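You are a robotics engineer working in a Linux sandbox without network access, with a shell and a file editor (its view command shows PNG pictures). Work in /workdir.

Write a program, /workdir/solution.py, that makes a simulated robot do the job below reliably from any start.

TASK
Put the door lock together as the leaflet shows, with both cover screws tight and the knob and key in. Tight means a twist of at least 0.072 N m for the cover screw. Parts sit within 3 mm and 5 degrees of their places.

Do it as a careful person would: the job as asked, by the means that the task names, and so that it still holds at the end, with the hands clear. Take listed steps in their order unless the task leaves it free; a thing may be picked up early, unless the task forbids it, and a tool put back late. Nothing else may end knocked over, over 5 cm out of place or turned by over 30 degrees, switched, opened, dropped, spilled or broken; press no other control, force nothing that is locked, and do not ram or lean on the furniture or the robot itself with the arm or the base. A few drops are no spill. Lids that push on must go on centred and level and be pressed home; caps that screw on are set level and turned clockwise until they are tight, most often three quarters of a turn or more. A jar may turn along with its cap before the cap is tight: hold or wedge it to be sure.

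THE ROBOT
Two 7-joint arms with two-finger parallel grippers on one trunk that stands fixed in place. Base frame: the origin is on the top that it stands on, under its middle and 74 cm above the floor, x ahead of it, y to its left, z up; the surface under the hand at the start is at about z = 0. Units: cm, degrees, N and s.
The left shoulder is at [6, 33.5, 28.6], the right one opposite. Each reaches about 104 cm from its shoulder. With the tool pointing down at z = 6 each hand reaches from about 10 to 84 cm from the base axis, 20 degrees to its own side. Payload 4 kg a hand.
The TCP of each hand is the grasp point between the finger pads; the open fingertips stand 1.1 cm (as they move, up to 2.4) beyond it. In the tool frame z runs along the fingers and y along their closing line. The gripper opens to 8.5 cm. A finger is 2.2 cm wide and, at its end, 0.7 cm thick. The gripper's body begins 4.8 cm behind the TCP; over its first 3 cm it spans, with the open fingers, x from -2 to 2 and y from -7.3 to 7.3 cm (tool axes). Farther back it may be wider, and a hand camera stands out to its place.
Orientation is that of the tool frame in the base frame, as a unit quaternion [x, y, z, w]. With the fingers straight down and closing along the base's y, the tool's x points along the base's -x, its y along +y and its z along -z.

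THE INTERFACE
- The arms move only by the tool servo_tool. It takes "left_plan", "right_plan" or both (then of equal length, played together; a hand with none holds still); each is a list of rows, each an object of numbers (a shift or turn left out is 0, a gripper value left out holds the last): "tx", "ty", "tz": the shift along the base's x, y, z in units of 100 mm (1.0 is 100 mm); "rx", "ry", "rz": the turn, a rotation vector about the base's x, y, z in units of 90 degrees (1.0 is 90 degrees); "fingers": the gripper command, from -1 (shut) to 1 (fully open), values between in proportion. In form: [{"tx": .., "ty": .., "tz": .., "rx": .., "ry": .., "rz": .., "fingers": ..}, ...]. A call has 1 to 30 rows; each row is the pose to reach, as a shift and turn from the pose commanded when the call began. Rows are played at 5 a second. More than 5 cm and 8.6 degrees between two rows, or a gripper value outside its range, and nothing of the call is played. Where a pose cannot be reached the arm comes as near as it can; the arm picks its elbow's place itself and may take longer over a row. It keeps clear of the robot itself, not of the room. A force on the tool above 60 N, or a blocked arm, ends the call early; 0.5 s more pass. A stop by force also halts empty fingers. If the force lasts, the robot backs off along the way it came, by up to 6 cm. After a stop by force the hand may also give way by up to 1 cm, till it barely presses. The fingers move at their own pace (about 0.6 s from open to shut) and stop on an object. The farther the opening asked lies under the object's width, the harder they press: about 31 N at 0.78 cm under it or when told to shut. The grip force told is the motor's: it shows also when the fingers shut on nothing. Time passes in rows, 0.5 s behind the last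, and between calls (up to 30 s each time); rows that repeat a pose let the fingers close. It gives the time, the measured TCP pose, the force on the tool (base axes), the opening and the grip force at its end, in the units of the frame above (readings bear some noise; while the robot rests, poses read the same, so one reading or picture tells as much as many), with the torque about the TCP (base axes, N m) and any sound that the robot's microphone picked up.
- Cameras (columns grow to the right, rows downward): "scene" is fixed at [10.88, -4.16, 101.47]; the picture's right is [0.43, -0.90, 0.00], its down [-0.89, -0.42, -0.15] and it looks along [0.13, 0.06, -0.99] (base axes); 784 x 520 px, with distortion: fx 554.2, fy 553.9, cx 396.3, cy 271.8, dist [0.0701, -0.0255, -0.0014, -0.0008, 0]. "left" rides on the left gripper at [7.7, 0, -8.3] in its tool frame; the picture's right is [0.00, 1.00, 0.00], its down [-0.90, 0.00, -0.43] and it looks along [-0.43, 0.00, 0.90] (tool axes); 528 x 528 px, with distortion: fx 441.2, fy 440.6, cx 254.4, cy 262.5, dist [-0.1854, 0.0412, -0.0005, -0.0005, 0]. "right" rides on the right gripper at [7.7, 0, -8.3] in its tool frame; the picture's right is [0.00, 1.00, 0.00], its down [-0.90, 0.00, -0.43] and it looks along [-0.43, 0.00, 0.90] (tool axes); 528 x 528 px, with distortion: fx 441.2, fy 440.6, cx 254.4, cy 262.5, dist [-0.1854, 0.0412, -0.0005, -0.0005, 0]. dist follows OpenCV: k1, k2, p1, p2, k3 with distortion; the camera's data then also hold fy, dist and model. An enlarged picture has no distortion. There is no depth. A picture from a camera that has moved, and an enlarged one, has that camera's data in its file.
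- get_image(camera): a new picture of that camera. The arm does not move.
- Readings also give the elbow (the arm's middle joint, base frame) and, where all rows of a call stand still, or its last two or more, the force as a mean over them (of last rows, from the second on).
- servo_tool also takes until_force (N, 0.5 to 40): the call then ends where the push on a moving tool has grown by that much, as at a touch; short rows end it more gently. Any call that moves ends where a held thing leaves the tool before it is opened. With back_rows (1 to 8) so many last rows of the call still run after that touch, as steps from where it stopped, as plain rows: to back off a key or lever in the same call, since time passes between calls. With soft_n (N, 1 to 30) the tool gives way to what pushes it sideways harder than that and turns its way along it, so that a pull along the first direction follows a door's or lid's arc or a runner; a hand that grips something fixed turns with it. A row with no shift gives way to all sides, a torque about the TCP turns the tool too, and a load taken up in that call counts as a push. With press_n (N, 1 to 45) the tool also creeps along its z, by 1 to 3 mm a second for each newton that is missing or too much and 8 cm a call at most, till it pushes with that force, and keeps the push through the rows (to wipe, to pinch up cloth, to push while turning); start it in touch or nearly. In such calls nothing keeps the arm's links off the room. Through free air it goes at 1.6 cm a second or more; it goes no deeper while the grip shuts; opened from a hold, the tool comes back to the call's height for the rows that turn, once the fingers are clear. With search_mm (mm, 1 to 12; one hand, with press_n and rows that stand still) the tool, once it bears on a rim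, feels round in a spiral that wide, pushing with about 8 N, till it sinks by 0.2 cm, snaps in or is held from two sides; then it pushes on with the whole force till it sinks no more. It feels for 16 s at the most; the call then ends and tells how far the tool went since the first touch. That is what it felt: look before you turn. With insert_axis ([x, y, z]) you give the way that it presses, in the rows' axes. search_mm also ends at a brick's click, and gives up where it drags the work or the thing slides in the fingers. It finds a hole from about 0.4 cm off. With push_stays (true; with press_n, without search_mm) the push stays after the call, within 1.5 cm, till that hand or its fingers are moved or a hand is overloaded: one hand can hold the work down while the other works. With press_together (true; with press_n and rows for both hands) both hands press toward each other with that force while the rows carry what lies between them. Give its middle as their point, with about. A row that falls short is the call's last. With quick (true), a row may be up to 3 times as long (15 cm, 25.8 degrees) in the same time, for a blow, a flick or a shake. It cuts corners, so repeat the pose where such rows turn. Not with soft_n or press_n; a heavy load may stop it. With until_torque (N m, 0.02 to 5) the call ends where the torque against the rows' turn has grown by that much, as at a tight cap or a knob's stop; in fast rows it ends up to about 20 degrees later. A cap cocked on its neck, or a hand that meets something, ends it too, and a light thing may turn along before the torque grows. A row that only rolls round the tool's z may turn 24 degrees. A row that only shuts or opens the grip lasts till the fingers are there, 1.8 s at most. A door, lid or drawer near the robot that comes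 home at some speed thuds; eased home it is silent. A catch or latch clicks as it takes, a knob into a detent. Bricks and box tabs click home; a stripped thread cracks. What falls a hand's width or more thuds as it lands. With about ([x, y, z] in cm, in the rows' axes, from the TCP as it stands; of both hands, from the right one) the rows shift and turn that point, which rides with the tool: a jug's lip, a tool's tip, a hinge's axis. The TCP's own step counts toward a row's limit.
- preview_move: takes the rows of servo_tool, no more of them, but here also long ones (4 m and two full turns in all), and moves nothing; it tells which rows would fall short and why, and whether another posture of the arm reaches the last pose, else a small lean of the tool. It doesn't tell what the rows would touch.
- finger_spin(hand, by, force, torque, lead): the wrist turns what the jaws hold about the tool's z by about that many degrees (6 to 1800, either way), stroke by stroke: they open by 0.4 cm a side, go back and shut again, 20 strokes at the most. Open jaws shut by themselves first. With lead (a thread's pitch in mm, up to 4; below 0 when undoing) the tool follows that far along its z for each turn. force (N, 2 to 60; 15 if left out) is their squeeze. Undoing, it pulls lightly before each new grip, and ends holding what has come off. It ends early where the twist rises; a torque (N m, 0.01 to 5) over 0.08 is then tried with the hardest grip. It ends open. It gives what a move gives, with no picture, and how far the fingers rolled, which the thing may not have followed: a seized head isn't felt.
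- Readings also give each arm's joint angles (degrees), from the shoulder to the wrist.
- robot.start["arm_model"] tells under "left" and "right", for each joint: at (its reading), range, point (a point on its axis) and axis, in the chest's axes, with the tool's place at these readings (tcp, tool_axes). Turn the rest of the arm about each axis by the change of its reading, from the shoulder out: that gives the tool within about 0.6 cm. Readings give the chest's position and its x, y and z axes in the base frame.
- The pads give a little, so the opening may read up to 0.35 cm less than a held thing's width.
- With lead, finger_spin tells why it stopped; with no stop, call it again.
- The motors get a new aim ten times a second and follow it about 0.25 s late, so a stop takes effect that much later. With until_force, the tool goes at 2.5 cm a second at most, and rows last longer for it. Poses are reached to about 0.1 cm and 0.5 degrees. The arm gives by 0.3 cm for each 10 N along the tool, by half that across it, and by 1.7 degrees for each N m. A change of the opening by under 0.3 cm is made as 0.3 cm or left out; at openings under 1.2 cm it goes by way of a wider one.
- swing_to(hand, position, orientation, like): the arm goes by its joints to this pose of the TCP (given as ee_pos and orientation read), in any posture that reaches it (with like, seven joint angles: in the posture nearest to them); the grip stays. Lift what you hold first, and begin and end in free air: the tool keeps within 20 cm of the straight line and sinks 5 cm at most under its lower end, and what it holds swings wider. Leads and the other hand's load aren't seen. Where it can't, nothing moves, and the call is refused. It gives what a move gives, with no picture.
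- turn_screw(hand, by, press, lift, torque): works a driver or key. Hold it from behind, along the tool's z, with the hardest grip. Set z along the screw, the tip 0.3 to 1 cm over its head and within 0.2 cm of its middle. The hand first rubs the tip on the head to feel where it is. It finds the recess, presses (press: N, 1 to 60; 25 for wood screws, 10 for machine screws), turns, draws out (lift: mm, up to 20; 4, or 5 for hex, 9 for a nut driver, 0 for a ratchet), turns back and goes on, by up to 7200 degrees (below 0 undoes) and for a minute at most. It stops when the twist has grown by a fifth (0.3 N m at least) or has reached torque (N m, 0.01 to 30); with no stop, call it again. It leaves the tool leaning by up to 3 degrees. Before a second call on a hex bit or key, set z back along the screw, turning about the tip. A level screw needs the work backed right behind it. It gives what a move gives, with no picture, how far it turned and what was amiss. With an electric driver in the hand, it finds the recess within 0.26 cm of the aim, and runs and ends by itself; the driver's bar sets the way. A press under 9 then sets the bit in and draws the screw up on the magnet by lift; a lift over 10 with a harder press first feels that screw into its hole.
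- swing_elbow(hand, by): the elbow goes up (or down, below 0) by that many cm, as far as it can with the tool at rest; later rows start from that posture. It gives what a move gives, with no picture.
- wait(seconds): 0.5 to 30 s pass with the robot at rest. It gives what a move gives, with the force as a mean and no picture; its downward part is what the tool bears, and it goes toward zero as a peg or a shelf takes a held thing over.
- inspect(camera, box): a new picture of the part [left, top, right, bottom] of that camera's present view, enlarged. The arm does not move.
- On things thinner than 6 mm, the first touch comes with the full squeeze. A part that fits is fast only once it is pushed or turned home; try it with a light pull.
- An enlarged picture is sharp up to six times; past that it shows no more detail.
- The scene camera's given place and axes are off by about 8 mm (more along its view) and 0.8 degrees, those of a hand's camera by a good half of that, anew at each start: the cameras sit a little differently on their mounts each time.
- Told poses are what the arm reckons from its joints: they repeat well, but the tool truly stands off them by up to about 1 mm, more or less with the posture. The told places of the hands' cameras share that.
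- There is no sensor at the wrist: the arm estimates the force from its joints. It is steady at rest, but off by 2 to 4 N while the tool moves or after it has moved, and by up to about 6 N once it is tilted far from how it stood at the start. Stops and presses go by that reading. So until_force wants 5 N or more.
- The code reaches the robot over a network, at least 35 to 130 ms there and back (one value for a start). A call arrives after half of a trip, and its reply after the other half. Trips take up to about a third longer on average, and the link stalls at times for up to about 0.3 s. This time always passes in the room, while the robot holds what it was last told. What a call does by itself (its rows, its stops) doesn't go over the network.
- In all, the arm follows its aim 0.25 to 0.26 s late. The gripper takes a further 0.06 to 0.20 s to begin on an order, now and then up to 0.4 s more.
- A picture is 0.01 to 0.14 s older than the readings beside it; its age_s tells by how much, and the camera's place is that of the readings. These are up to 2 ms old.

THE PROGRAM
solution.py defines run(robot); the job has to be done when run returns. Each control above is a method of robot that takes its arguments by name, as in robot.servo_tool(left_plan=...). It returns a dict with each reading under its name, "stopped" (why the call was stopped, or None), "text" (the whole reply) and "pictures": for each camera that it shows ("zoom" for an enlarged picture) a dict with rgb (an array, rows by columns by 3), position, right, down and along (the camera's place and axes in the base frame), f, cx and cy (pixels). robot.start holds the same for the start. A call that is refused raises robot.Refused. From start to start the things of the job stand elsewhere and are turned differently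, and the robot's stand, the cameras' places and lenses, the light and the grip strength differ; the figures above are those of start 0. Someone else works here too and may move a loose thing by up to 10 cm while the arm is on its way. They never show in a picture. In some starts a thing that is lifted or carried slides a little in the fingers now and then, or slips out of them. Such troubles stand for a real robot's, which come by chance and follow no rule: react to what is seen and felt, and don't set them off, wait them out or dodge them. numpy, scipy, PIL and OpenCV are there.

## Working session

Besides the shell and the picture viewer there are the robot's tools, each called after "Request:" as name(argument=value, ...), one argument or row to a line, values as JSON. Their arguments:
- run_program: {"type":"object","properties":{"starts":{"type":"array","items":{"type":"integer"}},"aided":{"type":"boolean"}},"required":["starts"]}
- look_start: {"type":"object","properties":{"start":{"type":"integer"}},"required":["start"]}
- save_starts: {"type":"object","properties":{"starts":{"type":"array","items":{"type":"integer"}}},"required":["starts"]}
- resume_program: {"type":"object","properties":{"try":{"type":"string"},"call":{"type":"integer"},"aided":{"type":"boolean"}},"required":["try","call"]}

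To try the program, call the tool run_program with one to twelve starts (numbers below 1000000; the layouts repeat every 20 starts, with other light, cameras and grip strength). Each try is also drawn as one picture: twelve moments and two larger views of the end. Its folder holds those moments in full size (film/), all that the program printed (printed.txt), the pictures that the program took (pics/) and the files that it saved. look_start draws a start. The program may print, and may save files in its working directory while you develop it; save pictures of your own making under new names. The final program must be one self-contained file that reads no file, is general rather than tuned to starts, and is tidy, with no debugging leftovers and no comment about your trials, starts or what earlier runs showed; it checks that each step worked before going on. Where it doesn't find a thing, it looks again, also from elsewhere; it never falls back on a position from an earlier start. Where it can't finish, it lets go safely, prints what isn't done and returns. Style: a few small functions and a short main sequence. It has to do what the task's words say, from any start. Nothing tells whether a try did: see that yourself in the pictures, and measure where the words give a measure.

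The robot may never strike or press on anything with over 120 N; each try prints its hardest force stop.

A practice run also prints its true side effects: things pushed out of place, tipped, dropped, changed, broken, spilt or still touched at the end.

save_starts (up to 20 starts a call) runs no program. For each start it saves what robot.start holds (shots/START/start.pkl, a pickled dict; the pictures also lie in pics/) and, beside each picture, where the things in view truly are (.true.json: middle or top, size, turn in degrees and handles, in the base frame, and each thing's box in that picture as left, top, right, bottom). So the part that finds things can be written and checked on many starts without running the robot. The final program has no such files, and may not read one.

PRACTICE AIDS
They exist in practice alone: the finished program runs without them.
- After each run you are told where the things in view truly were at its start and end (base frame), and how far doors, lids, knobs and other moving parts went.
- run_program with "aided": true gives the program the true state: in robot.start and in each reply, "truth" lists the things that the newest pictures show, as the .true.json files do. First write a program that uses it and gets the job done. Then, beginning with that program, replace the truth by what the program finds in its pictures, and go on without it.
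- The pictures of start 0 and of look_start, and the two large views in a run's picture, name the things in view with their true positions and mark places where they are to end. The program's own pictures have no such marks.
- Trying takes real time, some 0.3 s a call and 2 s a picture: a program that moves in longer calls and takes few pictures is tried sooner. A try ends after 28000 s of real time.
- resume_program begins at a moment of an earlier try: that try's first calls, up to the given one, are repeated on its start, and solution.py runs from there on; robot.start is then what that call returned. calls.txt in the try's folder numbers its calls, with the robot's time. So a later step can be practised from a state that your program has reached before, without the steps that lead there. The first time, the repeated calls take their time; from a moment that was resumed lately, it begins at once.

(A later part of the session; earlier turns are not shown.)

```bash
cd /workdir && cat dev/a_geom.py dev/b_vision.py dev/c_shapes.py dev/d_arm.py
```

```text
import contextlib
import copy
import dataclasses
import functools
import itertools
import re

import cv2
import numpy as np
from scipy.ndimage import median_filter
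from scipy.optimize import least_squares
from scipy.spatial import ConvexHull
from scipy.spatial.transform import Rotation


# ---------------------------------------------------------------- poses (4 x 4, cm and degrees)

def pose(at=(0, 0, 0), yaw=0.0, pitch=0.0, roll=0.0):
    angles = np.radians([yaw, pitch, roll])
    (cy, cp, cr), (sy, sp, sr) = np.cos(angles), np.sin(angles)
    return np.array([[cy * cp, cy * sp * sr - sy * cr, cy * sp * cr + sy * sr, at[0]],
                     [sy * cp, sy * sp * sr + cy * cr, sy * sp * cr - cy * sr, at[1]],
                     [-sp, cp * sr, cp * cr, at[2]], [0, 0, 0, 1]])


def shift(x=0.0, y=0.0, z=0.0):
    out = np.eye(4)
    out[:3, 3] = x, y, z
    return out


def motion(six):
    """The pose made of a shift and a rotation vector."""
    out = shift(*six[:3])
    out[:3, :3] = cv2.Rodrigues(np.radians(np.asarray(six[3:6], float)))[0]
    return out


def as_six(frame):
    return np.r_[frame[:3, 3], Rotation.from_matrix(frame[:3, :3]).as_rotvec(degrees=True)]


def inv(frame):
    return np.linalg.inv(frame)


def carry(frame, points):
    return np.asarray(points, float) @ frame[:3, :3].T + frame[:3, 3]


def heading(vector):
    return np.degrees(np.arctan2(vector[1], vector[0]))


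def raised(frame, height):
    return shift(z=height) @ frame


def tilt_of(frame):
    return np.degrees(np.arccos(np.clip(frame[2, 2], -1, 1)))


def angle_between(frame, other):
    return norm(as_six(inv(frame) @ other)[3:])


def tipped(frame, other):
    """The angle by which a thing is tipped over between two poses."""
    return tilt_of(other @ inv(frame))


def wrap(angle, period=360.0):
    return (angle + period / 2) % period - period / 2


def norm(vector):
    return np.linalg.norm(vector, axis=-1)


# ---------------------------------------------------------------- shapes

def rectangle(x0, x1, y0, y1):
    return [(x0, y0), (x1, y0), (x1, y1), (x0, y1)]


def circle(x, y, radius, sides=24):
    turn = np.linspace(0, 2 * np.pi, sides, endpoint=False)
    return np.c_[x + radius * np.cos(turn), y + radius * np.sin(turn)]


def level(corners, z):
    return np.c_[np.asarray(corners, float), np.full(len(corners), z)]


class Shape:
    """A rigid thing: the sharp edges and round bodies that a camera sees, and the convex solids that it fills."""

    def __init__(self, spacing):
        self.spacing = spacing
        self.lines, self.tubes = np.zeros((0, 6)), np.zeros((0, 7))
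        self.balls, self.solids, self.skin = [], [], np.zeros((0, 3))

    @property
    def middle(self):
        return (self.skin.min(axis=0) + self.skin.max(axis=0)) / 2

    @property
    def radius(self):
        return norm(self.skin - self.middle).max()

    def count(self, length):
        return max(1, round(length / self.spacing))

    def along(self, start, end):
        """Rows of a point and the direction, spread evenly from start to end."""
        start, way = np.array(start, float), np.subtract(end, start)
        n = self.count(norm(way))
        return np.c_[start + np.outer((np.arange(n) + 0.5) / n, way), np.tile(way / norm(way), (n, 1))]

    def line(self, start, end):
        self.lines = np.r_[self.lines, self.along(start, end)]

    def path(self, corners, z):
        for start, end in itertools.pairwise(level(corners, z)):
            self.line(start, end)

    def loop(self, corners, z):
        self.path([*corners, corners[0]], z)

    def ring(self, x, y, radius, z):
        self.loop(circle(x, y, radius / np.cos(np.pi / 24)), z)

    def solid(self, corners):
        hull = ConvexHull(corners)
        planes = np.r_[hull.equations, np.c_[np.eye(3), -hull.max_bound], np.c_[-np.eye(3), hull.min_bound]]
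        self.solids.append((np.unique(planes.round(6) + 0.0, axis=0), hull.min_bound, hull.max_bound))
        pairs = {tuple(sorted(pair)) for face in hull.simplices for pair in itertools.combinations(face, 2)}
        points = np.concatenate([self.skin] + [np.linspace(a, b, 2 + int(norm(b - a) / max(self.spacing, 0.5)))
                                               for a, b in hull.points[list(pairs)]])
        self.skin = points[np.unique((points / np.clip(self.spacing, 0.3, 0.5)).round(), axis=0, return_index=True)[1]]

    def slab(self, corners, z0, z1):
        self.solid(np.r_[level(corners, z0), level(corners, z1)])

    def prism(self, corners, z0, z1, solid=True):
        self.loop(corners, z0)
        self.loop(corners, z1)
        for x, y in corners:
            self.line((x, y, z0), (x, y, z1))
        if solid:
            self.slab(corners, z0, z1)

    def tube(self, start, end, radius):
        rows = self.along(start, end)
        self.tubes = np.r_[self.tubes, np.c_[rows, np.full(len(rows), radius)]]

    def post(self, x, y, radius, z0, z1, rims=()):
        self.tube((x, y, z0), (x, y, z1), radius)
        self.slab(circle(x, y, radius, 10), z0, z1)
        for z in rims:
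            self.ring(x, y, radius, z)

    def ball(self, centre, radii):
        self.balls.append((np.array(centre, float), np.array(radii, float)))
        rings = [level(circle(0, 0, np.cos(up), 10), np.sin(up)) for up in np.radians([-75, -35, 0, 35, 75])]
        self.solid(centre + np.concatenate(rings) * radii)

    def all_edges(self, eye):
        """Points and directions of the sharp edges and of the round bodies' outlines from an eye, hidden or not."""
        rows = [self.lines]
        centre, axis, radius = self.tubes[:, :3], self.tubes[:, 3:6], self.tubes[:, 6:]
        side = np.cross(axis, eye - centre)
        far = np.maximum(norm(side)[:, None], radius)
        for sign in (-1, 1):
            out = radius / far * np.cross(side, axis) + sign * np.sqrt(1 - (radius / far) ** 2) * side
            rows.append(np.c_[centre + radius / far * out, axis])
        for centre, radii in self.balls:
            toward = (eye - centre) / radii
            first = np.cross(toward, (0.6, 0.8, 0.0))
            axes = np.array([first, np.cross(toward, first)])
            axes *= np.sqrt(1 - norm(toward) ** -2) / norm(axes)[:, None]
            rim = circle(0, 0, 1, 100)
            rows.append(np.c_[centre + radii * (toward / (toward @ toward) + rim @ axes),
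                              (rim[:, ::-1] * (-1, 1)) @ axes * radii / radii.max()])
        rows = np.concatenate(rows)
        return rows[:, :3], rows[:, 3:]

    def solids_near(self, columns, margin):
        low, high = columns.min(axis=1, initial=1e6) - margin, columns.max(axis=1, initial=-1e6) + margin
        return [planes for planes, start, end in self.solids if (start < high).all() and (end > low).all()]

    def hides(self, points, eye, margin=-0.015):
        """Which of the points lie behind one of the solids."""
        hidden, columns = np.zeros(len(points), bool), points.T.copy()
        for planes in self.solids_near(np.c_[columns, eye], margin):
            outside = planes[:, :3] @ columns + planes[:, 3:] - margin
            rate = planes[:, :3] @ (eye[:, None] - columns)
            cut = -outside / np.where(np.abs(rate) < 1e-9, 1e-9, rate)
            enter = np.where(rate < -1e-9, cut, 0).max(axis=0)
            leave = np.where(rate >= -1e-9, cut, 1).min(axis=0)
            hidden |= np.maximum(enter, 0) < np.minimum(leave, 1)
        return hidden

    def distance(self, points, limit):
        """How near the points come to the solids, told up to the limit."""
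        columns = points.T.copy()
        return min([limit] + [(planes[:, :3] @ columns + planes[:, 3:]).max(axis=0).min()
                              for planes in self.solids_near(columns, limit)])


# ---------------------------------------------------------------- seeing

def in_sight(points, eye, screens, shape):
    """The numbers of those points (base frame) of a shape that no other of the screens hides from the eye."""
    keep = np.arange(len(points))
    for screen, place, margin in screens:
        if screen is not shape:
            keep = keep[~screen.hides(carry(inv(place), points[keep]), carry(inv(place), eye), margin)]
    return keep


class View:
    """One picture, with its camera and the things known to stand in the way."""

    def __init__(self, picture, mount=np.eye(4), screens=()):
        self.picture, self.mount, self.screens = picture, mount, list(screens)
        self.told = np.eye(4)
        self.told[:3] = np.c_[picture["right"], picture["down"], picture["along"], picture["position"]]
        self.focal = np.array([picture["f"], picture.get("fy", picture["f"])])
        self.centre = np.array([picture["cx"], picture["cy"]])
        self.lens = picture.get("dist")
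        self.rgb = picture["rgb"]
        self.size = np.array(self.rgb.shape[1::-1])
        smooth = cv2.GaussianBlur(self.rgb.astype(np.float32), (0, 0), 0.9)
        self.slopes = [cv2.Sobel(smooth, cv2.CV_32F, *d, ksize=3, scale=1 / 8) for d in ((1, 0), (0, 1))]
        self.noise = float(np.median(norm(self.slopes[0])))
        self.by_direction = None

    @property
    def camera(self):
        return self.told @ self.mount

    def turned_by(self, frame):
        """The same picture in a world that is moved by this frame and has nothing in the way."""
        other = copy.copy(self)
        other.told, other.screens = frame @ self.told, []
        return other

    def ignore_known_edges(self):
        """Wipes the edges of the things that are known to be there from what later searches go by."""
        unknown = np.ones(self.rgb.shape[:2], np.uint8)
        for shape, place, _ in self.screens:
            radius = round(0.16 * self.scale(place[:3, 3]))
            for pixel in self.edges(shape, place)[1].round().astype(int).tolist():
                cv2.circle(unknown, pixel, radius, 0, -1)
        self.by_direction = [strength * unknown for strength in self.direction_maps()]

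    def pixels(self, points, frame=np.eye(4)):
        return self.project(carry(inv(self.camera) @ frame, points))

    def project(self, points):
        flat = points[..., :2] / np.maximum(points[..., 2:], 0.1)
        if self.lens is not None:
            k1, k2, p1, p2, _ = self.lens
            x, y = flat[..., 0], flat[..., 1]
            r2 = np.minimum(x * x + y * y, 1.2)
            grow = 1 + k1 * r2 + k2 * r2 * r2
            flat = np.stack([x * grow + 2 * p1 * x * y + p2 * (r2 + 2 * x * x),
                             y * grow + 2 * p2 * x * y + p1 * (r2 + 2 * y * y)], axis=-1)
        return flat * self.focal + self.centre

    def scale(self, point):
        """Pixels to a cm at this point."""
        return self.focal[0] / max(carry(inv(self.camera), point)[2], 1.0)

    def shows(self, pixels, border=3):
        return ((pixels > border) & (pixels < self.size - 1 - border)).all(axis=-1)

    def edges(self, shape, frame, whole=False):
        """The shape's visible edge points (own frame), their pixels, their normals and their numbers."""
        eye = carry(inv(frame), self.camera[:3, 3])
        points, tangents = shape.all_edges(eye)
        at = self.pixels(points, frame)
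        along = self.pixels(points + 0.01 * tangents, frame) - at
        keep = np.flatnonzero((whole | self.shows(at)) & (norm(along) > 0.003 * self.scale(frame[:3, 3])))
        keep = keep[~shape.hides(points[keep], eye)]
        if not whole:
            keep = keep[in_sight(carry(frame, points[keep]), self.camera[:3, 3], self.screens, shape)]
        along = along[keep] / norm(along[keep])[:, None]
        return points[keep], at[keep], np.c_[-along[:, 1], along[:, 0]], keep

    def strength(self, slope):
        slope = np.maximum(slope - 1.5 * self.noise, 0)
        return slope / (slope + 4.0)

    def nearest_edges(self, at, normals, reach):
        """For each pixel the offset along its normal to the best edge within reach, and that edge's strength."""
        if not len(at):
            return np.zeros(0), np.zeros(0)
        offsets = np.arange(-np.ceil(reach) - 1, np.ceil(reach) + 1.1, 0.5)
        grid = (at[:, None] + offsets[:, None] * normals[:, None]).astype(np.float32)
        gx, gy = (cv2.remap(g, grid, None, cv2.INTER_CUBIC) for g in self.slopes)
        nx, ny = normals[:, 0, None, None], normals[:, 1, None, None]
        across, along = norm(gx * nx + gy * ny), norm(gy * nx - gx * ny)
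        left, middle, right = across[:, :-2], across[:, 1:-1], across[:, 2:]
        worth = self.strength(middle - 1.5 * along[:, 1:-1]) * (middle >= left) * (middle > right)
        best = (worth * np.exp(-1.5 * (offsets[1:-1] / reach) ** 2)).argmax(axis=1)
        left, middle, right, worth = (a[np.arange(len(at)), best] for a in (left, middle, right, worth))
        fine = np.clip(0.25 * (right - left) / np.maximum(2 * middle - left - right, 1e-6), -0.25, 0.25)
        return offsets[1 + best] + fine, worth

    def direction_maps(self):
        """Edge strength in each of twelve directions."""
        if self.by_direction is None:
            gx, gy = self.slopes
            xx, xy, yy = (gx * gx).sum(2), (gx * gy).sum(2), (gy * gy).sum(2)
            double = np.arctan2(2 * xy, xx - yy)
            strength = self.strength(np.sqrt(np.hypot(xx - yy, 2 * xy)))
            self.by_direction = [strength * np.exp(4 * (np.cos(double - k * np.pi / 6) - 1)).astype(np.float32)
                                 for k in range(12)]
        return self.by_direction


def balance(normals):
    """Weights for edge points that keep the most common direction from outvoting the others."""
    double = (normals @ (1, 1j)) ** 2
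    weights = np.exp(3 * np.outer(double, double[::len(double) // 60 + 1].conj()).real).sum(axis=1) ** -0.6
    return weights / weights.sum()


def level_grid(middle, cells, cell):
    steps = cell * np.arange(-cells, cells + 1)
    return np.stack(np.broadcast_arrays(middle[0] + steps[:, None], middle[1] + steps, middle[2]), axis=-1)


def edge_scores(shape, view, frames, cells, cell):
    """How well the picture's edges fit the shape at each of the frames, for each level shift."""
    middle, eye = carry(frames[0], shape.middle), view.camera[:3, 3]
    outlines = [view.edges(shape, frame, whole=cells * cell > 3) for frame in frames]
    scores = np.zeros((len(frames), 2 * cells + 1, 2 * cells + 1), np.float32)
    if min(len(points) for points, *_ in outlines) < 8:
        return scores
    middle[2], patterns = np.median(carry(frames[0], outlines[0][0])[:, 2]), []
    for frame, (points, _, normals, _) in zip(frames, outlines):
        some = np.linspace(0, len(points) - 1, min(len(points), 120)).astype(int)
        rays = carry(frame, points[some]) - eye
        flat = np.clip((eye - middle + rays * (middle[2] - eye[2]) / np.minimum(rays[:, 2:], -0.1))[:, :2], -20, 20)
        patterns.append(((flat / cell).round().astype(int), normals[some]))
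    rim = max(np.abs(spots).max() for spots, _ in patterns)
< truncated lines 350-493 >
...4), [(1.1, 1.4)], circle(0.7, 3.8, 0.4)]
    corners = np.r_[side, side * (-1, 1)]
    outline = corners[ConvexHull(corners).vertices]
    shape.loop(outline, 0)
    shape.loop(outline, 0.3)
    shape.slab(outline, 0, 0.3)
    shape.ring(0, 0, 0.3, 0.3)
    shape.loop(rectangle(-0.5, 0.5, 2.4, 3.6), 0.3)
    return shape


def follower_shape():
    shape = Shape(0.08)
    shape.post(0, 0, 0.7, 0, 0.35, rims=[0])
    shape.post(0, 0, 0.9, 0.35, 2.15, rims=[0.35, 2.15])
    shape.post(0, 0, 0.7, 2.15, 2.45, rims=[2.15, 2.45])
    shape.loop(rectangle(-0.435, 0.435, -0.435, 0.435), 2.45)
    for x in (-1.16, 0.66):
        shape.prism(rectangle(x, x + 0.5, -0.94, -0.31), 0.35, 1.05)
    return shape


def latch_shape():
    shape = Shape(0.15)
    shape.prism(rectangle(-1.86, 1.86, -2.37, 2.37), 0, 0.98, solid=False)
    shape.prism(rectangle(-1.34, 1.34, -1.82, 1.82), 0, 0.98, solid=False)
    for sides in [(-1.86, -1.34, -2.37, 2.37), (1.34, 1.86, -2.37, 2.37),
                  (-1.86, 1.86, -2.37, -1.82), (-1.86, 1.86, 1.82, 2.37)]:
        shape.slab(rectangle(*sides), 0, 0.98)
    shape.tube((0, 2.37, 0.62), (0, 5.6, 0.62), 0.34)
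    shape.slab(rectangle(-0.23, 0.23, 2.37, 5.7), 0.39, 0.85)
    shape.slab(rectangle(-0.5, 0.5, 5.8, 8.2), 0.1, 1.15)
    shape.prism([(-0.85, 8.2), (0.85, 8.2), (0.85, 9.56), (-0.56, 11), (-0.85, 11)], 0, 1.7)
    return shape


def cover_shape():
    shape = Shape(0.2)
    shape.prism(rectangle(-5.5, 5.5, -7.5, 7.5), 0, PLATE)
    for hole in (*SCREW_HOLES, PIVOT, CORNER_PIN):
        shape.ring(*hole, 0.3, PLATE)
    shape.post(*HUB, 1.29, PLATE, 1.37, rims=[PLATE, 1.37])
    shape.ring(*HUB, 0.73, 1.37)
    x, y = KEYHOLE
    shape.loop([*np.roll(circle(x, y, 0.345), 9, axis=0)[:19], (x - 1.18, y + 0.21), (x - 1.18, y - 0.21)], PLATE)
    return shape


def screw_shape():
    shape = Shape(0.06)
    shape.ring(0, 0, 0.165, 0)
    shape.post(0, 0, 0.235, 0.125, 1.8, rims=[0.125])
    shape.post(0, 0, 0.425, 1.8, 2.1, rims=[1.8])
    shape.ring(0, 0, 0.36, 2.2)
    shape.slab(circle(0, 0, 0.36, 10), 2.1, 2.2)
    shape.slab(circle(0, 0, 0.165, 10), 0, 0.125)
    return shape


def knob_shape():
    shape = Shape(0.12)
    shape.prism(rectangle(-0.4, 0.4, -0.4, 0.4), 0, 3.26)
    shape.post(0, 0, 1.1, 3.26, 3.6, rims=[3.26])
    shape.slab(circle(0, 0, 0.8, 10), 3.6, 4.4)
    shape.ball((0, 0, 6), (2.4, 2.4, 1.7))
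    return shape


def spindle_shape():
    """The end of the knob's square spindle, as far as the hand that holds the knob sees it."""
    shape, corners = Shape(0.04), rectangle(-0.4, 0.4, -0.4, 0.4)
    shape.loop(corners, 0)
    for x, y in corners:
        shape.line((x, y, 0), (x, y, 1))
    shape.slab(corners, 0, 1.5)
    return shape


def key_shape():
    shape = Shape(0.1)
    shape.post(0, 0, 0.3, 0, 4.9, rims=[0])
    shape.post(0, 0, 0.46, 2.5, 2.8, rims=[2.5, 2.8])
    bow = [(x, 0, z) for x, z in circle(0, 6.05, 1.05)]
    for start, end in itertools.pairwise(bow + bow[:1]):
        shape.tube(start, end, 0.21)
        shape.solid(np.r_[np.add(start, 0.18 * np.eye(3)), np.subtract(end, 0.18 * np.eye(3))])
    return shape


def driver_shape():
    """The electric driver, with the tip of its bit at the origin."""
    shape = Shape(0.2)
    corners = rectangle(-1.42, 1.42, -1.42, 1.42)
    for corner, following in itertools.pairwise(corners + corners[:1]):
        shape.tube((*corner, 11.85), (*corner, 21.32), 0.68)
        for z in (11.85, 21.32):
            shape.tube((*corner, z), (*following, z), 0.68)
    waist = rectangle(-2.07, 2.07, -1.42, 1.42) + rectangle(-1.42, 1.42, -2.07, 2.07)
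    shape.solid(np.r_[level(corners, 11.25), level(waist, 11.85), level(waist, 21.32), level(corners, 21.98)])
    shape.loop(rectangle(-0.52, 0.52, -0.125, 0.125), 22)
    shape.loop(rectangle(-0.125, 0.125, -0.52, 0.52), 22)
    shape.post(0, 0, 1.4, 8.6, 11.2)
    shape.loop(rectangle(-3.05, 2.1, -0.39, 0.39), 9.8)
    shape.slab(rectangle(-3.05, 2.1, -0.39, 0.39), 9.8, 10.6)
    shape.post(0, 0, 0.3, 0.6, 8.6, rims=[0.6])
    shape.slab(circle(0, 0, 0.1, 4), 0, 0.6)
    return shape


def board_shape():
    """The table and the board around the case, with its chocks, rests and holders and the spare screwdriver."""
    shape = Shape(1.5)
    blocks = [(-13.5, 18.5, -42, 42, 0), (-6.75, -5.55, -4, 4, 1), (5.55, 6.75, -4, 4, 1), (-3, 3, -8.75, -7.55, 1),
              (-0.7, 1.1, 7.55, 8.75, 1), (11.5, 15.5, -6.5, -2.5, 3.5), (11.85, 15.06, 2.5, 5.5, 2.7),
              (9.5, 16.5, -30.25, -19.75, 7), (3.9, 6.1, -19.1, -16.9, 1.26), (3.9, 6.1, -14.6, -12.4, 1.26),
              (-11, -1, -26.5, -12.5, 1.2), (6.1, 6.9, 18.6, 19.4, 0.7), (-11.5, 0, -36.7, -33.3, 3.2),
              (0, 10.2, -35.4, -34.6, 1.6), (-40, 40, -60, 60, -1)]
    blocks += [(x - 0.6, x + 0.6, 29.9, 35.5, 0.8) for x in (-8, -1.8, 4.4)]
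    for *sides, top in blocks:
        shape.slab(rectangle(*sides), -3, top)
    return shape


def leaflet_shape():
    """The room that the leaflet on its stand may take up behind the board."""
    shape = Shape(1.5)
    shape.solid(np.r_[level(rectangle(20.45, 40, -23, 23), -1), level(rectangle(38.5, 40, -23, 23), 26)])
    return shape


def stand_shape():
    """The robot's camera post and the feet of its arms."""
    shape = Shape(1.5)
    for x, y in ((0, 0), (6, 33.5), (6, -33.5)):
        shape.slab(circle(x, y, 5.5, 10), 0, 30)
    return shape


# ---------------------------------------------------------------- the arms

DOWN = pose(pitch=180)
FULL_OPENING, HIGH = 8.5, 32.0
UPPER_ARM, FOREARM, WRIST = 42.1, 31.4, 31.0
EASY_ANGLES = np.array([0, 35, 0, 80, 0, 60, 0])
EASY_SPANS = np.array([150, 50, 150, 61, 115, 52, 155])


def fingertip(opening):
    """How far the fingertips stand beyond the TCP."""
    return np.sqrt(32.5 - (opening / 2 - 0.6) ** 2) - 3.28


@functools.cache
def gripper_shape(opening, with_wrist=True):
    shape, tip = Shape(0.5), fingertip(opening)
    for side in (-1, 1):
        inner = side * opening / 2
        shape.slab(rectangle(-1.1, 1.1, inner, inner + side * 0.7), tip - 3.75, tip)
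        shape.slab(rectangle(-1.1, 1.1, inner + side * 0.7, inner + side * 1.3), tip - 3.75, tip - 0.6)
        shape.solid(np.r_[level(rectangle(-1.4, 1.4, inner, inner + side * 1.6), tip - 3.6),
                          level(rectangle(-2, 2, inner, inner + side * 3.1), tip - 5.5),
                          level(rectangle(-2, 2, side * 2, side * 7.3), -7.8)])
    shape.spacing = 1.5
    shape.slab(rectangle(-2, 2, -4.3, 4.3), -9, -4.8)
    if with_wrist:
        shape.slab(rectangle(-5.2, 10, -2, 2), -11, -7.5)
        shape.slab(rectangle(0, 7.5, -4.5, 4.5), -16, -13)
        shape.slab(circle(0, 0, 4.4, 10), -WRIST, -7.8)
        shape.solid(np.r_[level(circle(0, 0, 5, 10), 8 - WRIST), level(circle(0, 0, 10, 10), -WRIST),
                          level(circle(0, 0, 6, 10), -8 - WRIST)])
    return shape


def yaw_and_lean(tool):
    """An orientation as a turn about the vertical from DOWN and a lean (rotation vector) on top of that."""
    _, _, z, w = Rotation.from_matrix((tool @ DOWN)[:3, :3]).as_quat()
    yaw = np.degrees(2 * np.arctan2(z, w))
    return yaw, as_six(pose(yaw=-yaw) @ tool @ DOWN)[3:]


class Dropped(Exception):
    """The thing in a hand has left it."""


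class Hand:
    """One arm with its gripper and camera."""

    def __init__(self, robot, side):
        self.robot, self.side, self.reading = robot, side, robot.start
        arm = robot.start["arm_model"][side]
        self.shoulder = np.add(robot.start["chest position"], arm["point"][1])
        self.sign = 1 if side == "left" else -1
        self.lens = View(robot.start["pictures"][side])
        self.told_mount = inv(self.pose) @ self.lens.told
        self.mount, self.case_pose, self.load, self.hold = np.eye(4), None, None, None

    def read(self, name):
        return np.array(self.reading[f"{self.side}_{name}"], float)

    @property
    def pose(self):
        out = shift(*self.read("ee_pos"))
        out[:3, :3] = Rotation.from_quat(self.read("orientation")).as_matrix()
        return out

    @property
    def opening(self):
        return float(self.read("grip_width"))

    @property
    def eye(self):
        """The camera's pose in the tool frame."""
        return self.told_mount @ self.mount

    def posture(self, tool):
        """The joint angles for a pose of the tool, with the elbow straight up."""
        span = carry(tool, (0, 0, -WRIST)) - self.shoulder
        reach, sign = norm(span), self.sign
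        bend = np.arccos(np.clip((reach ** 2 - UPPER_ARM ** 2 - FOREARM ** 2) / (2 * UPPER_ARM * FOREARM), -1, 1))
        lean = np.arccos(span[2] / reach) - np.arctan2(FOREARM * np.sin(bend), UPPER_ARM + FOREARM * np.cos(bend))
        lean, bend = np.degrees([lean, bend])
        wrist = pose(yaw=heading(span), pitch=lean + bend).T @ tool
        return np.array([-sign * heading(span), lean, 0, bend, sign * heading(wrist[:, 2]), tilt_of(wrist),
                         -sign * heading(wrist[2])])

    def strains(self, poses):
        """How far each joint goes from its easy angle at these poses; past 1 it is close to its limit."""
        return (np.abs([self.posture(tool) - EASY_ANGLES for tool in poses]) / EASY_SPANS).max(axis=0)

    def way(self, start, end, step=3.0):
        """Poses a row apart from start to end, in an arc around the shoulder, turning the way that the wrist can."""
        ends = []
        for tool in (start, end):
            out, (yaw, lean) = tool[:3, 3] - self.shoulder, yaw_and_lean(tool)
            ends.append(np.r_[norm(out[:2]), heading(out), out[2], yaw, lean])
        change = ends[1] - ends[0]
        change[3] = wrap(change[3])
        turns = [change[3]] if abs(change[3]) < 10 else [change[3], change[3] - 360 * np.sign(change[3])]
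        ways = []
        for change[3] in turns:
            length = norm([change[0], np.radians(change[1]) * max(ends[0][0], ends[1][0]), change[2]])
            count = int(max(length / step, norm(change[3:]) / min(2.5 * step, 7.5))) + 1
            ways.append([shift(*self.shoulder) @ pose(yaw=bearing) @ pose((radius, 0, z), yaw - bearing)
                         @ motion([0, 0, 0, *lean]) @ DOWN
                         for radius, bearing, z, yaw, *lean in np.linspace(ends[0], ends[0] + change, count + 1)[1:]])
        return min(ways, key=lambda poses: np.maximum(self.strains(poses), 0.8).sum() + 0.001 * len(poses))

    def rows(self, poses, base, opening=None):
        rows = []
        for tool in poses:
            values = np.r_[(tool - base)[:3, 3] / 10, as_six(tool @ inv(base))[3:] / 90]
            rows.append(dict(zip(("tx", "ty", "tz", "rx", "ry", "rz"), values.tolist())))
            if opening is not None:
                rows[-1]["fingers"] = float(np.clip(2 * opening / FULL_OPENING - 1, -1, 1))
        return {f"{self.side}_plan": rows}

    def play(self, poses, opening=None, **options):
        """Runs through the poses and tells whether nothing stopped the arm."""
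        base = self.pose
        for first in range(0, len(poses), 22):
            batch = poses[first:first + 22]
            self.reading = self.robot.servo_tool(**self.rows(batch, base, opening), **options)
            if self.load and not self.hold.fits(self.opening):
                raise Dropped(f"the {self.load.name} has slipped out of the hand")
            if self.reading["stopped"]:
                return False
            base = batch[-1]
        return True

    def can_follow(self, poses):
        """Whether the arm can keep to these poses, or nearly."""
        text = self.robot.preview_move(**self.rows(poses[::-(len(poses) // 25 + 1)][::-1], self.pose))["text"]
        return all(float(cm) < 1.5 for cm in re.findall(r"short by ([\d.]+) cm", text))

    def move(self, target, step=3.0, opening=None, **options):
        return self.play(self.way(self.pose, target, step), opening, **options)

    def swing_above(self, target):
        """Goes by the joints, if they can, to an easy pose high above the target, with the elbow upright."""
        if self.pose[2, 3] < HIGH - 1:
            self.move(raised(self.pose, HIGH - self.pose[2, 3]))
        inward = (self.shoulder - target[:3, 3]) * (1, 1, 0)
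        above = min((shift(*share * inward) @ raised(target, max(0, HIGH - target[2, 3])) for share in (0, 0.1, 0.2, 0.3)),
                    key=lambda tool: max(self.strains([tool]).max(), 0.95))
        with contextlib.suppress(self.robot.Refused):
            self.reading = self.robot.swing_to(hand=self.side, position=above[:3, 3].tolist(),
                                               orientation=Rotation.from_matrix(above[:3, :3]).as_quat().tolist(),
                                               like=self.posture(above).tolist())

    def is_at(self, target):
        off = as_six(inv(target) @ self.pose)
        return norm(off[:3]) < 0.5 and norm(off[3:]) < 3

    def creep(self, targets, force=6.0):
        """Goes slowly through the targets and tells whether it got there without meeting anything."""
        legs = itertools.pairwise([self.pose, *targets])
        return self.play([tool for start, end in legs for tool in self.way(start, end, 0.25)], until_force=force)

    def feel_in(self):
        """Feels around for the way in under the load, and presses the load down till it sinks no more."""
        self.play([self.pose] * 3, press_n=8, search_mm=2, insert_axis=[0.0, 0.0, -1.0])

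    def set_opening(self, opening):
        self.play([self.pose], opening)

    def run_driver(self):
        """Runs the driver in the hand on the screw under its tip and tells whether it ended with the screw tight."""
        self.reading = self.robot.turn_screw(hand=self.side, by=3600, press=10, lift=4, torque=0.12)
        return "twist has grown" in (self.reading["stopped"] or "")

    def aiming_at(self, point, distance, yaw, pitch=0.0):
        """The tool's pose that has the point in the middle of the camera's view."""
        turned = pose(yaw=yaw, pitch=pitch) @ DOWN
        return shift(*(point - carry(turned @ self.eye, (0, 0, distance)))) @ turned

    def picture(self, points=None, margin=0.0):
        """A picture from the hand's camera, enlarged around the points (base frame) if there are any."""
        if points is None:
            return self.robot.get_image(camera=self.side)["pictures"][self.side]
        in_camera = carry(inv(self.pose @ self.eye), points)
        pixels = np.clip(self.lens.project(in_camera), 0, self.lens.size)
        low, high = pixels.min(axis=0), pixels.max(axis=0)
        rim = margin * self.lens.focal[0] / max(in_camera[:, 2].mean(), 5)
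        half = np.clip((high - low).max() / 2 + rim, 44, self.lens.size.min() / 2)
        middle = np.clip((low + high) / 2, half, self.lens.size - half)
        box = np.r_[middle - half, middle + half].round().astype(int).tolist()
        return self.robot.inspect(camera=self.side, box=box)["pictures"]["zoom"]
```

```bash
cd /workdir && sed -n 140,240p dev/b_vision.py; sed -n 1,48p dev/c_shapes.py; cat dev/e_parts.py dev/f_bench.py
```

```text
        patterns.append(((flat / cell).round().astype(int), normals[some]))
    rim = max(np.abs(spots).max() for spots, _ in patterns)
    grid = view.pixels(level_grid(middle, cells + rim, cell)).astype(np.float32)
    spread = np.ones((2 * round(0.6 * cell * view.scale(middle)) + 1,) * 2, np.uint8)
    maps = np.array([cv2.remap(cv2.dilate(m, spread), grid, None, cv2.INTER_LINEAR) for m in view.direction_maps()])
    maps -= 0.8 * maps.mean(axis=0)
    for score, (spots, normals) in zip(scores, patterns):
        ways = (heading(normals.T) / 15).round().astype(int) % 12
        for (i, j), way, weight in zip(spots + rim, ways, np.float32(balance(normals))):
            score += weight * maps[way, i:i + len(score), j:j + len(score)]
    return scores


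def colour_scores(shape, view, frames, cells, cell):
    """How well a small steel shape stands out from the ground at each of the frames, for each level shift."""
    middle, eye, rim = carry(frames[0], shape.middle), view.camera[:3, 3], int((shape.radius + 0.6) / cell)
    pixels, patch = view.pixels(level_grid(middle, cells + rim, cell)), level_grid(middle, rim, cell)
    sharp = cv2.blur(view.rgb, (max(1, round(cell * view.scale(middle))) | 1,) * 2)
    rgb = cv2.remap(sharp, pixels.astype(np.float32), None, cv2.INTER_LINEAR, borderMode=cv2.BORDER_REPLICATE)
    light = rgb.mean(axis=2, keepdims=True) + 15
    tint = np.float32(np.dstack([rgb / light * 100, 16 * np.log(light)]))
    grounds = [median_filter(tint, round(6 / cell), mode="nearest", axes=axis) for axis in (0, 1)]
    odd, grey = norm(tint - grounds).min(axis=0) ** 2, np.clip((60 - tint[..., 0] + tint[..., 2]) / 25, 0, 1)
    odd, scores = grey * odd / (odd + 30), []
    for frame in frames:
        inside, close, around = (shape.hides(carry(inv(frame), patch.reshape(-1, 3)), carry(inv(frame), eye), margin)
                                 .reshape(patch.shape[:2]) for margin in (-0.03, 0.1, 0.5))
        ring = around & ~close
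        scores.append(cv2.filter2D(odd, -1, np.float32(inside / inside.sum() - 1.3 * ring / ring.sum())))
    return (np.array(scores) * view.shows(pixels))[:, rim:-rim, rim:-rim]


def search(shape, view, start, radius, turns, cell, count=1, scoring=edge_scores):
    """The best places of a shape when it is shifted level from start and turned about its middle: (score, pose)."""
    middle, cells = carry(start, shape.middle), int(np.ceil(radius / cell))
    frames = [pose(middle, turn) @ shift(*-middle) @ start for turn in turns]
    scores, found, gap = scoring(shape, view, frames, cells, cell), [], round(1 / cell)
    for _ in range(count):
        k, i, j = np.unravel_index(scores.argmax(), scores.shape)
        found.append((scores[k, i, j], shift(cell * (i - cells), cell * (j - cells)) @ frames[k]))
        scores[:, max(0, i - gap):i + gap + 1, max(0, j - gap):j + gap + 1] = -1
    return found


def refine(shape, view, frame, doubt, reach=0.2, pivot=None):
    """Moves a shape onto the edges in the picture; doubt is the spread to expect of its shift and turn about the
    pivot. Returns the pose and the share of the visible edges that it meets."""
    pivot = shift(*carry(frame, shape.middle)) if pivot is None else pivot
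    from_pivot, values, doubt = inv(pivot) @ frame, np.zeros(6), np.array(doubt, float)
    scale = view.scale(pivot[:3, 3])
    for span in np.maximum(np.geomspace(reach, 0.03, 9) * scale, 1.5):
        frame, *nudged = (pivot @ motion(values + nudge) @ from_pivot for nudge in 1e-3 * np.eye(7, 6, -1))
        points, at, normals, _ = view.edges(shape, frame)
        if len(points) < 12:
            return frame, 0.0
        offsets, worth = view.nearest_edges(at, normals, span)
        rates = 1e3 * np.array([((view.pixels(points, other) - at) * normals).sum(axis=1) for other in nudged])
        weights = balance(normals)
        pull = rates * 60 * weights * worth / (1 + (offsets / (0.35 * span)) ** 2) ** 2 / (0.33 * span) ** 2
        values += np.linalg.solve(pull @ rates.T + np.diag(doubt ** -2), pull @ offsets - values / doubt ** 2)
    met = (worth > 0.2) & (np.abs(offsets) < max(0.04 * scale, 1.0))
    return pivot @ motion(values) @ from_pivot, weights[met].sum() * min(1, len(points) / max(25, 0.12 * len(shape.lines)))


def best_fit(fits):
    return max(fits, key=lambda fit: fit[1])


def locate(shape, view, starts, radius, turns, doubt):
    """Searches around each of the starts and refines what it finds: the best pose and its share."""
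    cell = min(0.1, shape.radius / 25)
    found = [search(shape, view, start, radius, turns, cell)[0][1] for start in starts]
    return best_fit(refine(shape, view, frame, doubt, max(2 * cell, 0.1)) for frame in found)


def locate_face_on(shape, view, frame, radius, turns, doubt):
    """Like locate, but searches across the line of sight and turns about it; the doubt is in the camera's axes."""
    upright = pose(roll=180) @ inv(view.camera)
    view = view.turned_by(upright)
    starts = [search(shape, view, upright @ frame, radius, [turn], 0.025)[0][1] for turn in turns]
    found, share = best_fit(refine(shape, view, start, doubt, 0.05) for start in starts)
    return inv(upright) @ found, share


def rock(shape, view, fit, doubt):
    """Tries to better a poor fit with the shape tipped each way, and nearer to or farther from the camera."""
    for size in (1.0, 0.5):
        frame, share = fit
        if not 0.25 < share < 0.75:
            break
        middle = carry(frame, shape.middle)
        ray = (middle - view.camera[:3, 3]) / norm(middle - view.camera[:3, 3])
        starts = [shift(*(middle + size * depth * ray)) @ motion([0, 0, 0, *(size * tip @ frame[:3, :2].T)])
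                  @ shift(*-middle) @ frame
                  for depth, tip in itertools.product((-0.8, 0, 0.8), 12 * np.r_[np.eye(2), -np.eye(2), [(0, 0)]])]
        fit = best_fit([fit, locate(shape, view, starts, 0.8, [0], doubt)])
    return fit


# ---------------------------------------------------------------- the lock (z up; the bolts come out toward +y)

FLOOR, RIM, PIN_TOP, PLATE = 0.4, 2.3, 2.9, 0.25
PIVOT, CORNER_PIN, HUB, KEYHOLE = (-2.4, 0.0), (4.2, -6.2), (2.4, -2.7), (0.3, 1.8)
SCREW_HOLES = [(0.0, 4.5), (-3.0, -5.8)]
BOARD_TOP = 1.0
DRIVER_HOME = shift(13, -25, 0.6)


def case_shape():
    shape = Shape(0.25)
    wall = [(-5.5, -7.5), (5.5, -7.5), (5.5, 7.5), (3.38, 7.5), (3.38, 7.21), (5.21, 7.21), (5.21, -7.21),
            (-5.21, -7.21), (-5.21, 7.21), (-3.78, 7.21), (-3.78, 7.5), (-5.5, 7.5)]
    shape.loop(wall, RIM)
    shape.path(wall[3:11], FLOOR)
    for x, y in wall:
        shape.line((x, y, FLOOR), (x, y, RIM))
    shape.prism(rectangle(-1.03, 1.43, 7.21, 7.5), FLOOR, RIM)
    for sides in [(-5.5, -5.21, -7.5, 7.5), (5.21, 5.5, -7.5, 7.5), (-5.5, 5.5, -7.5, -7.21),
                  (-5.5, -3.78, 7.21, 7.5), (3.38, 5.5, 7.21, 7.5)]:
        shape.slab(rectangle(*sides), 0, RIM)
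    shape.slab(rectangle(-5.5, 5.5, -7.5, 7.5), 0, FLOOR)
    shape.ring(*HUB, 0.76, FLOOR)
    shape.ring(*KEYHOLE, 0.38, FLOOR)
    for hole in SCREW_HOLES:
        shape.post(*hole, 0.59, FLOOR, RIM, rims=[RIM])
        shape.ring(*hole, 0.265, RIM)
    for pin in (PIVOT, CORNER_PIN):
        shape.post(*pin, 0.25, FLOOR, PIN_TOP - 0.1)
        shape.ring(*pin, 0.155, PIN_TOP)
    for x in (1.42, 2.87):
        shape.prism(rectangle(x, x + 0.51, 2.95, 3.7), FLOOR, 1.65)
    return shape


def bolt_shape():
    shape = Shape(0.15)
    shape.prism(rectangle(-0.99, 0.99, -0.99, 6.3), 0, 0.3)
    shape.prism(rectangle(-1.29, 1.29, 6.3, 9.2), 0, 1.68)
    shape.ring(0, 0, 0.325, 0.3)
    shape.post(0, 3, 0.2, 0.3, 1.5, rims=[1.5])
    return shape


def lever_shape():
    shape = Shape(0.12)


# ---------------------------------------------------------------- the things on the table

class Thing:
    """Something on the table. Its pose, where known, is kept relative to its holder: the case or a hand."""

    def __init__(self, name, shape):
        self.name, self.shape = name, shape
        self.holder, self.frame = None, None
        self.fringe = -0.08

    @property
    def pose(self):
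        return self.frame if self.holder is None or self.frame is None else self.holder.pose @ self.frame

    @pose.setter
    def pose(self, frame):
        self.frame = frame if self.holder is None or frame is None else inv(self.holder.pose) @ frame

    def hand_to(self, holder):
        frame, self.holder = self.pose, holder
        self.pose = frame

    @property
    def middle(self):
        return carry(self.pose, self.shape.middle)

    @property
    def skin(self):
        return carry(self.pose, self.shape.skin)


def on_its_side(frame):
    return tilt_of(frame) > 40


@dataclasses.dataclass
class Hold:
    """A way to grip a part. The pads go to the pinch point, where it is width wide, with their tips depth below it
    and their middle off it by off_centre. The yaws count from the part's x axis, and the hand tilts with the part;
    or they count from another axis, which has to lie level, and the hand stays plumb. roll is how far the part lies
    turned over about its x axis. For a low hold the fingertips feel for the ground. A rough hold serves only to move
    the part to a better place."""
    pinch: tuple
    width: float
    depth: float
    yaws: tuple = (90, 270)
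    leans: tuple = (0, 10, -10, 20, -20, 30, -30)
    axis: int = 0
    roll: float = 0.0
    least_tilt: float = 0.0
    off_centre: float = 0.0
    low: bool = False
    rough: int = 0

    def suits(self, frame):
        lies_right = (not on_its_side(frame @ pose(roll=-self.roll)), abs(frame[2, 1]) < 0.2, on_its_side(frame))
        return lies_right[self.axis] and tilt_of(frame) >= self.least_tilt

    def fits(self, opening):
        less, more = (1.9, 1.0) if self.rough else (0.6, 0.3)
        return max(0.12, self.width - less) < opening < self.width + more

    def headings(self, frame):
        return heading(frame[:, self.axis]) + np.array(self.yaws)

    def tool(self, frame, yaw, lean):
        """The tool's pose on the part lying at frame, at the possible yaw nearest to the given one."""
        yaw = min(self.headings(frame), key=lambda other: abs(wrap(other - yaw)))
        base = (pose(carry(frame, self.pinch), yaw) if self.axis
                else frame @ pose(self.pinch, roll=-self.roll) @ pose(yaw=yaw - heading(frame[:, 0])))
        sin, cos = np.sin(np.radians(abs(lean))), np.cos(np.radians(lean))
        from_corner = min(1.1, self.depth / (sin + cos if self.low and lean else max(2.5 * sin, 0.01)))
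        from_tip = (self.depth - from_corner * sin) / cos
        return base @ pose(pitch=lean) @ DOWN @ shift(np.sign(lean) * (1.1 - from_corner) + self.off_centre, 0,
                                                      from_tip - fingertip(self.width))


class Part(Thing):
    """A thing to be handled. It looks the same after a turn by period. seat is its place in the lock and home its
    holder (both in the case's frame); rests are the ways it may lie on the board, the usual one first. It is let go
    drop above its seat, comes there through the offsets in way_in, and may be off by play (level, in height)."""

    def __init__(self, name, shape, seat, holds, period=360, home=None, rests=(np.eye(4),), drop=0.0, way_in=(),
                 play=(0.25, 0.3)):
        super().__init__(name, shape)
        self.seat, self.holds, self.period, self.home, self.rests = seat, holds, period, home, list(rests)
        self.drop, self.way_in, self.play = drop, way_in, play
        self.tiny, self.flat = shape.radius < 1.3, np.ptp(shape.skin[:, 2]) < shape.radius
        self.hides_lock = self.flat and shape.radius > 8
        self.fringe = self.fringe if self.flat else 0.35
        self.missed = []

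    def goals(self):
        """The poses (case frame) in which it may be let go over its seat."""
        return [self.seat @ pose((0, 0, self.drop), turn) for turn in range(0, 360, self.period)]

    def nearest_rest(self, frame):
        return min(self.rests, key=lambda rest: tipped(rest, frame))

    def turns(self, frame, cell, span=360):
        """Level turns, close enough together for a search in cells of this size."""
        span = min(span, 360 if on_its_side(frame) else self.period)
        radius = norm(((self.shape.skin - self.shape.middle) @ frame[:3, :3].T)[:, :2]).max()
        return np.linspace(-span / 2, span / 2, 1 + 2 * int(np.ceil(np.radians(span) * radius / (4 * cell))))


def lock_parts():
    """The parts in the leaflet's order, and the driver."""
    all_round, along = range(0, 360, 20), (0, 180)
    on_side = functools.partial(Hold, yaws=along, axis=2)
    lengthwise = functools.partial(on_side, (0, 0, 1.1), 2.2, 0.33, leans=(0, 12, -12, 24, -24, 33, -33), low=True)
    by_the_ends = [Hold((0, 1.65, 0.15), 5.1, depth, leans=[0], axis=1, least_tilt=tilt, off_centre=off, rough=True)
                   for depth, tilt in ((0.45, 0), (0.05, 15), (-0.2, 45)) for off in (0, -0.6, 0.6)]
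    parts = [Part("dead bolt", bolt_shape(), shift(*PIVOT, FLOOR),
                  [Hold((0, 8.95, 1.24), 2.58, 0.44),
                   *(Hold((0, y, 0.15), 1.98, 0.14, leans=[0], low=True, rough=True) for y in (4.9, 0.8)),
                   *(Hold((0, y, 0.84), 2.58, depth, along, axis=1, least_tilt=60, rough=True)
                     for y, depth in ((6.8, 0.6), (8.95, 0))),
                   Hold((0, 8.95, 0.44), 2.58, 0.44, roll=180, rough=True),
                   Hold((0, 7.4, 1.9), 2.58, 0.6, roll=-90, rough=True)],
                  rests=[np.eye(4), pose((0, 0, 1.68), pitch=180), pose((0, 0, 1.29), pitch=90),
                         pose((0, 0, 1.29), pitch=-90), pose((0, 0, 9.2), roll=-90)])]
    parts += [Part(f"lever {n}", lever_shape(), shift(*PIVOT, FLOOR + 0.1 + 0.3 * n),
                   [Hold((0, 2.3, 0.15), 2.2, 0.42), Hold((0, 2.3, 0.15), 2.2, 0.14, leans=[0], low=True),
                    Hold((0, 1.65, 0.15), 5.1, 0.14, along, leans=[0], low=True, rough=True), *by_the_ends,
                    *(Hold((0, y, 0.15), 2.2, 0.14, leans=[0], low=True, rough=2) for y in (0.9, 4))],
                   home=shift(x, 31.05, 0.8), drop=0.33) for n, x in enumerate((4.4, -1.8, -8), 1)]
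    parts += [Part("follower", follower_shape(), shift(*HUB, 0.05),
                   [Hold((0, 0, 1.7), 1.8, 0.5, all_round), on_side((0, 0, 1.65), 1.8, 0.6, rough=True)],
                   rests=[np.eye(4), *(pose((0, 0, 0.93), pitch=90) @ pose(yaw=roll) for roll in (-26, 90, 206))]),
              Part("latch", latch_shape(), shift(HUB[0], -1.96, FLOOR),
                   [Hold((0, 3.65, 0.62), 0.68, 0.35), Hold((0, 0.8, 0.7), 3.72, 0.35, rough=True),
                    Hold((0, 8.8, 1.2), 1.7, 0.6, rough=True)],
                   way_in=[(0.15, -0.8, 1.5), (0.05, -0.1, 1.5), (0, 0, 1.4)]),
              Part("cover", cover_shape(), shift(z=RIM),
                   [Hold((*HUB, 0.85), 2.58, 0.45, (heading(HUB) + 90, heading(HUB) + 270))],
                   home=shift(-6, -19.5, 1.2))]
    parts += [Part(f"screw {n}", screw_shape(), shift(*hole, 1.2),
                   [on_side((0, 0, 2.06), 0.9, 0.44, low=True),
                    on_side((0, 0, 1.96), 1.2, 0.43, yaws=(25, 155, 205, 335), low=True, rough=True),
                    lengthwise(yaws=(70, 90, 110, 250, 270, 290), rough=True),
                    lengthwise(yaws=(40, 55, 125, 140, 220, 235, 305, 320), rough=2)],
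                   period=20, rests=[pose((0, 0, 0.21), pitch=82.7)], drop=0.85, play=(0.5, 0.9))
              for n, hole in enumerate(SCREW_HOLES, 1)]
    parts += [Part("knob", knob_shape(), shift(*HUB, 0.45),
                   [Hold((0, 0, 6), 4.8, 1.4, all_round, leans=(-10, -20, -30, 0)),
                    on_side((0, 0, 6), 4.8, 1.3)], period=90,
                   home=shift(13.5, -4.5, 0.3), rests=[np.eye(4), pose((0, 0, 0.38), pitch=71)]),
              Part("key", key_shape(), shift(*KEYHOLE, 0.05),
                   [Hold((0, 0, 6.05), 0.42, 1.0, along), on_side((0, 0, 6.05), 2.52, 0.2, low=True)],
                   home=shift(13.7, 4, 0.2), rests=[pose((0, 0, 0.6), roll=side * 94) for side in (1, -1)]),
              Part("driver", driver_shape(), DRIVER_HOME, [Hold((0, 0, 20.2), 4.2, 1.7, [180], leans=[0])],
                   home=DRIVER_HOME)]
    return {part.name: part for part in parts}


# ---------------------------------------------------------------- the workbench

FAR_ENOUGH = 2.0


class Unfinished(Exception):
    """A step of the job could not be done."""


class Bench:
    """The two hands and what is known of the things on the table."""

    def __init__(self, robot):
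        self.hands = [Hand(robot, "left"), Hand(robot, "right")]
        self.parts = lock_parts()
        self.case, self.board = Thing("case", case_shape()), Thing("board", board_shape())
        self.leaflet, stand = Thing("leaflet", leaflet_shape()), Thing("stand", stand_shape())
        stand.pose = np.eye(4)
        self.things = [self.case, self.board, self.leaflet, stand, *self.parts.values()]
        self.landmark = self.case

    def lay_out(self, case_pose):
        """Notes where the case lies, and with it the board and the holders on it."""
        self.case.pose = case_pose
        for thing in (self.board, self.leaflet):
            thing.holder, thing.frame = self.case, np.eye(4)
        for part in self.parts.values():
            part.holder, part.frame = self.case, part.home

    def known(self):
        return [thing for thing in self.things if thing.frame is not None]

    def clearance(self, shape, frame, ignore=()):
        """How near a shape at this pose comes to the things."""
        gap, middle = FAR_ENOUGH, carry(frame, shape.middle)
        for thing in self.known():
            if thing not in ignore and norm(thing.middle - middle) < thing.shape.radius + shape.radius + gap:
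                between = inv(thing.pose) @ frame
                gap = min(thing.shape.distance(carry(between, shape.skin), gap),
                          shape.distance(carry(inv(between), thing.shape.skin), gap))
        return gap

    def settle(self, part, frame, below=None, way=(0, 0, 1)):
        """How far the part has to go from this pose along the way to lie on top of the things below it."""
        middle, low, high = carry(frame, part.shape.middle), -4.0, 4.0
        core = middle + (carry(frame, part.shape.skin) - middle) * (0.7, 0.7, 1)
        below = below or [self.case, self.board, *(other for other in self.parts.values() if other.flat)]
        screens = [(thing.shape, thing.pose, -0.01) for thing in below if thing.frame is not None]
        while high - low > 0.03:
            height = (low + high) / 2
            free = in_sight(core + height * np.array(way), middle + (0, 0, 500), screens, part.shape)
            low, high = (low, height) if len(free) == len(core) else (height, high)
        return high

    def rested(self, part, frame):
        """The nearest pose in which the part rests: on the board, the table or other things, or in its places."""
        def nearby(place):
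            turned = pose(yaw=yaw_and_lean(frame @ inv(place) @ DOWN)[0]) @ place
            off = carry(frame, part.shape.middle) - carry(turned, part.shape.middle)
            return shift(*off[:2], self.case.pose[2, 3]) @ turned

        poses = [nearby(place) for place in (part.seat, part.home) if place is not None]
        for lying in map(nearby, part.rests):
            poses += [raised(lying, height) for height in (0, -BOARD_TOP, self.settle(part, lying))]
        return min(poses, key=lambda other: norm(carry(other - frame, part.shape.skin)).max())

    def route(self, hand, end):
        """The poses up, across and down to the end, no higher than what stands in the way asks for."""
        start, load = hand.pose, hand.load
        movers = [(gripper_shape(round(hand.opening, 1)), np.eye(4))] + ([(load.shape, load.frame)] if load else [])
        for height in np.arange(min(start[2, 3], end[2, 3]), 50, 1.0):
            up, over = (raised(tool, max(0, height - tool[2, 3])) for tool in (start, end))
            across = [up] + hand.way(up, over)
            if all(self.clearance(shape, tool @ frame, [load]) > 1.2 for tool in across for shape, frame in movers):
                break
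        return hand.way(start, up) + across + [over] + hand.way(over, end)

    def travel(self, hand, target, opening=None):
        """Takes a hand to the target and tells whether it got there. Where the arm cannot follow the direct way, or
        has far to go with an empty hand, it goes by its joints, high up."""
        far = not hand.load and np.abs(hand.read("joint angles") - hand.posture(target)).max() > 40
        if far or not hand.can_follow(route := self.route(hand, target)):
            hand.swing_above(target)
            if not hand.can_follow(route := self.route(hand, target)):
                return False
        return hand.play(route, opening)

    def bring(self, hand, target):
        """Takes a hand with its load to the target."""
        if not (self.travel(hand, target) or self.travel(hand, target)):
            raise Unfinished(f"the arm cannot bring the {hand.load.name} to its place")

    def park(self, hand):
        """Takes a hand to its own side of the table."""
        rest = pose((26, 64 * hand.sign, HIGH), 170 * hand.sign) @ DOWN
        if not hand.is_at(rest):
            self.travel(hand, rest)

    def work_with(self, hand):
        """Parks the other hand. Each arm reckons the places on the table a little differently."""
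        self.park(self.hands[hand is self.hands[0]])
        if hand.case_pose is not None:
            self.case.pose = hand.case_pose

    def screens(self, hand):
        """What may stand in the way of the hand's camera."""
        fingers = gripper_shape(round(hand.opening, 1), with_wrist=False)
        return [(thing.shape, thing.pose, thing.fringe) for thing in self.known()] + [(fingers, hand.pose, 0.03)]

    def look(self, hand, points=None, margin=0.5):
        """A view from the hand, enlarged around the points if there are any."""
        return View(hand.picture(points, margin), hand.mount, self.screens(hand))
```

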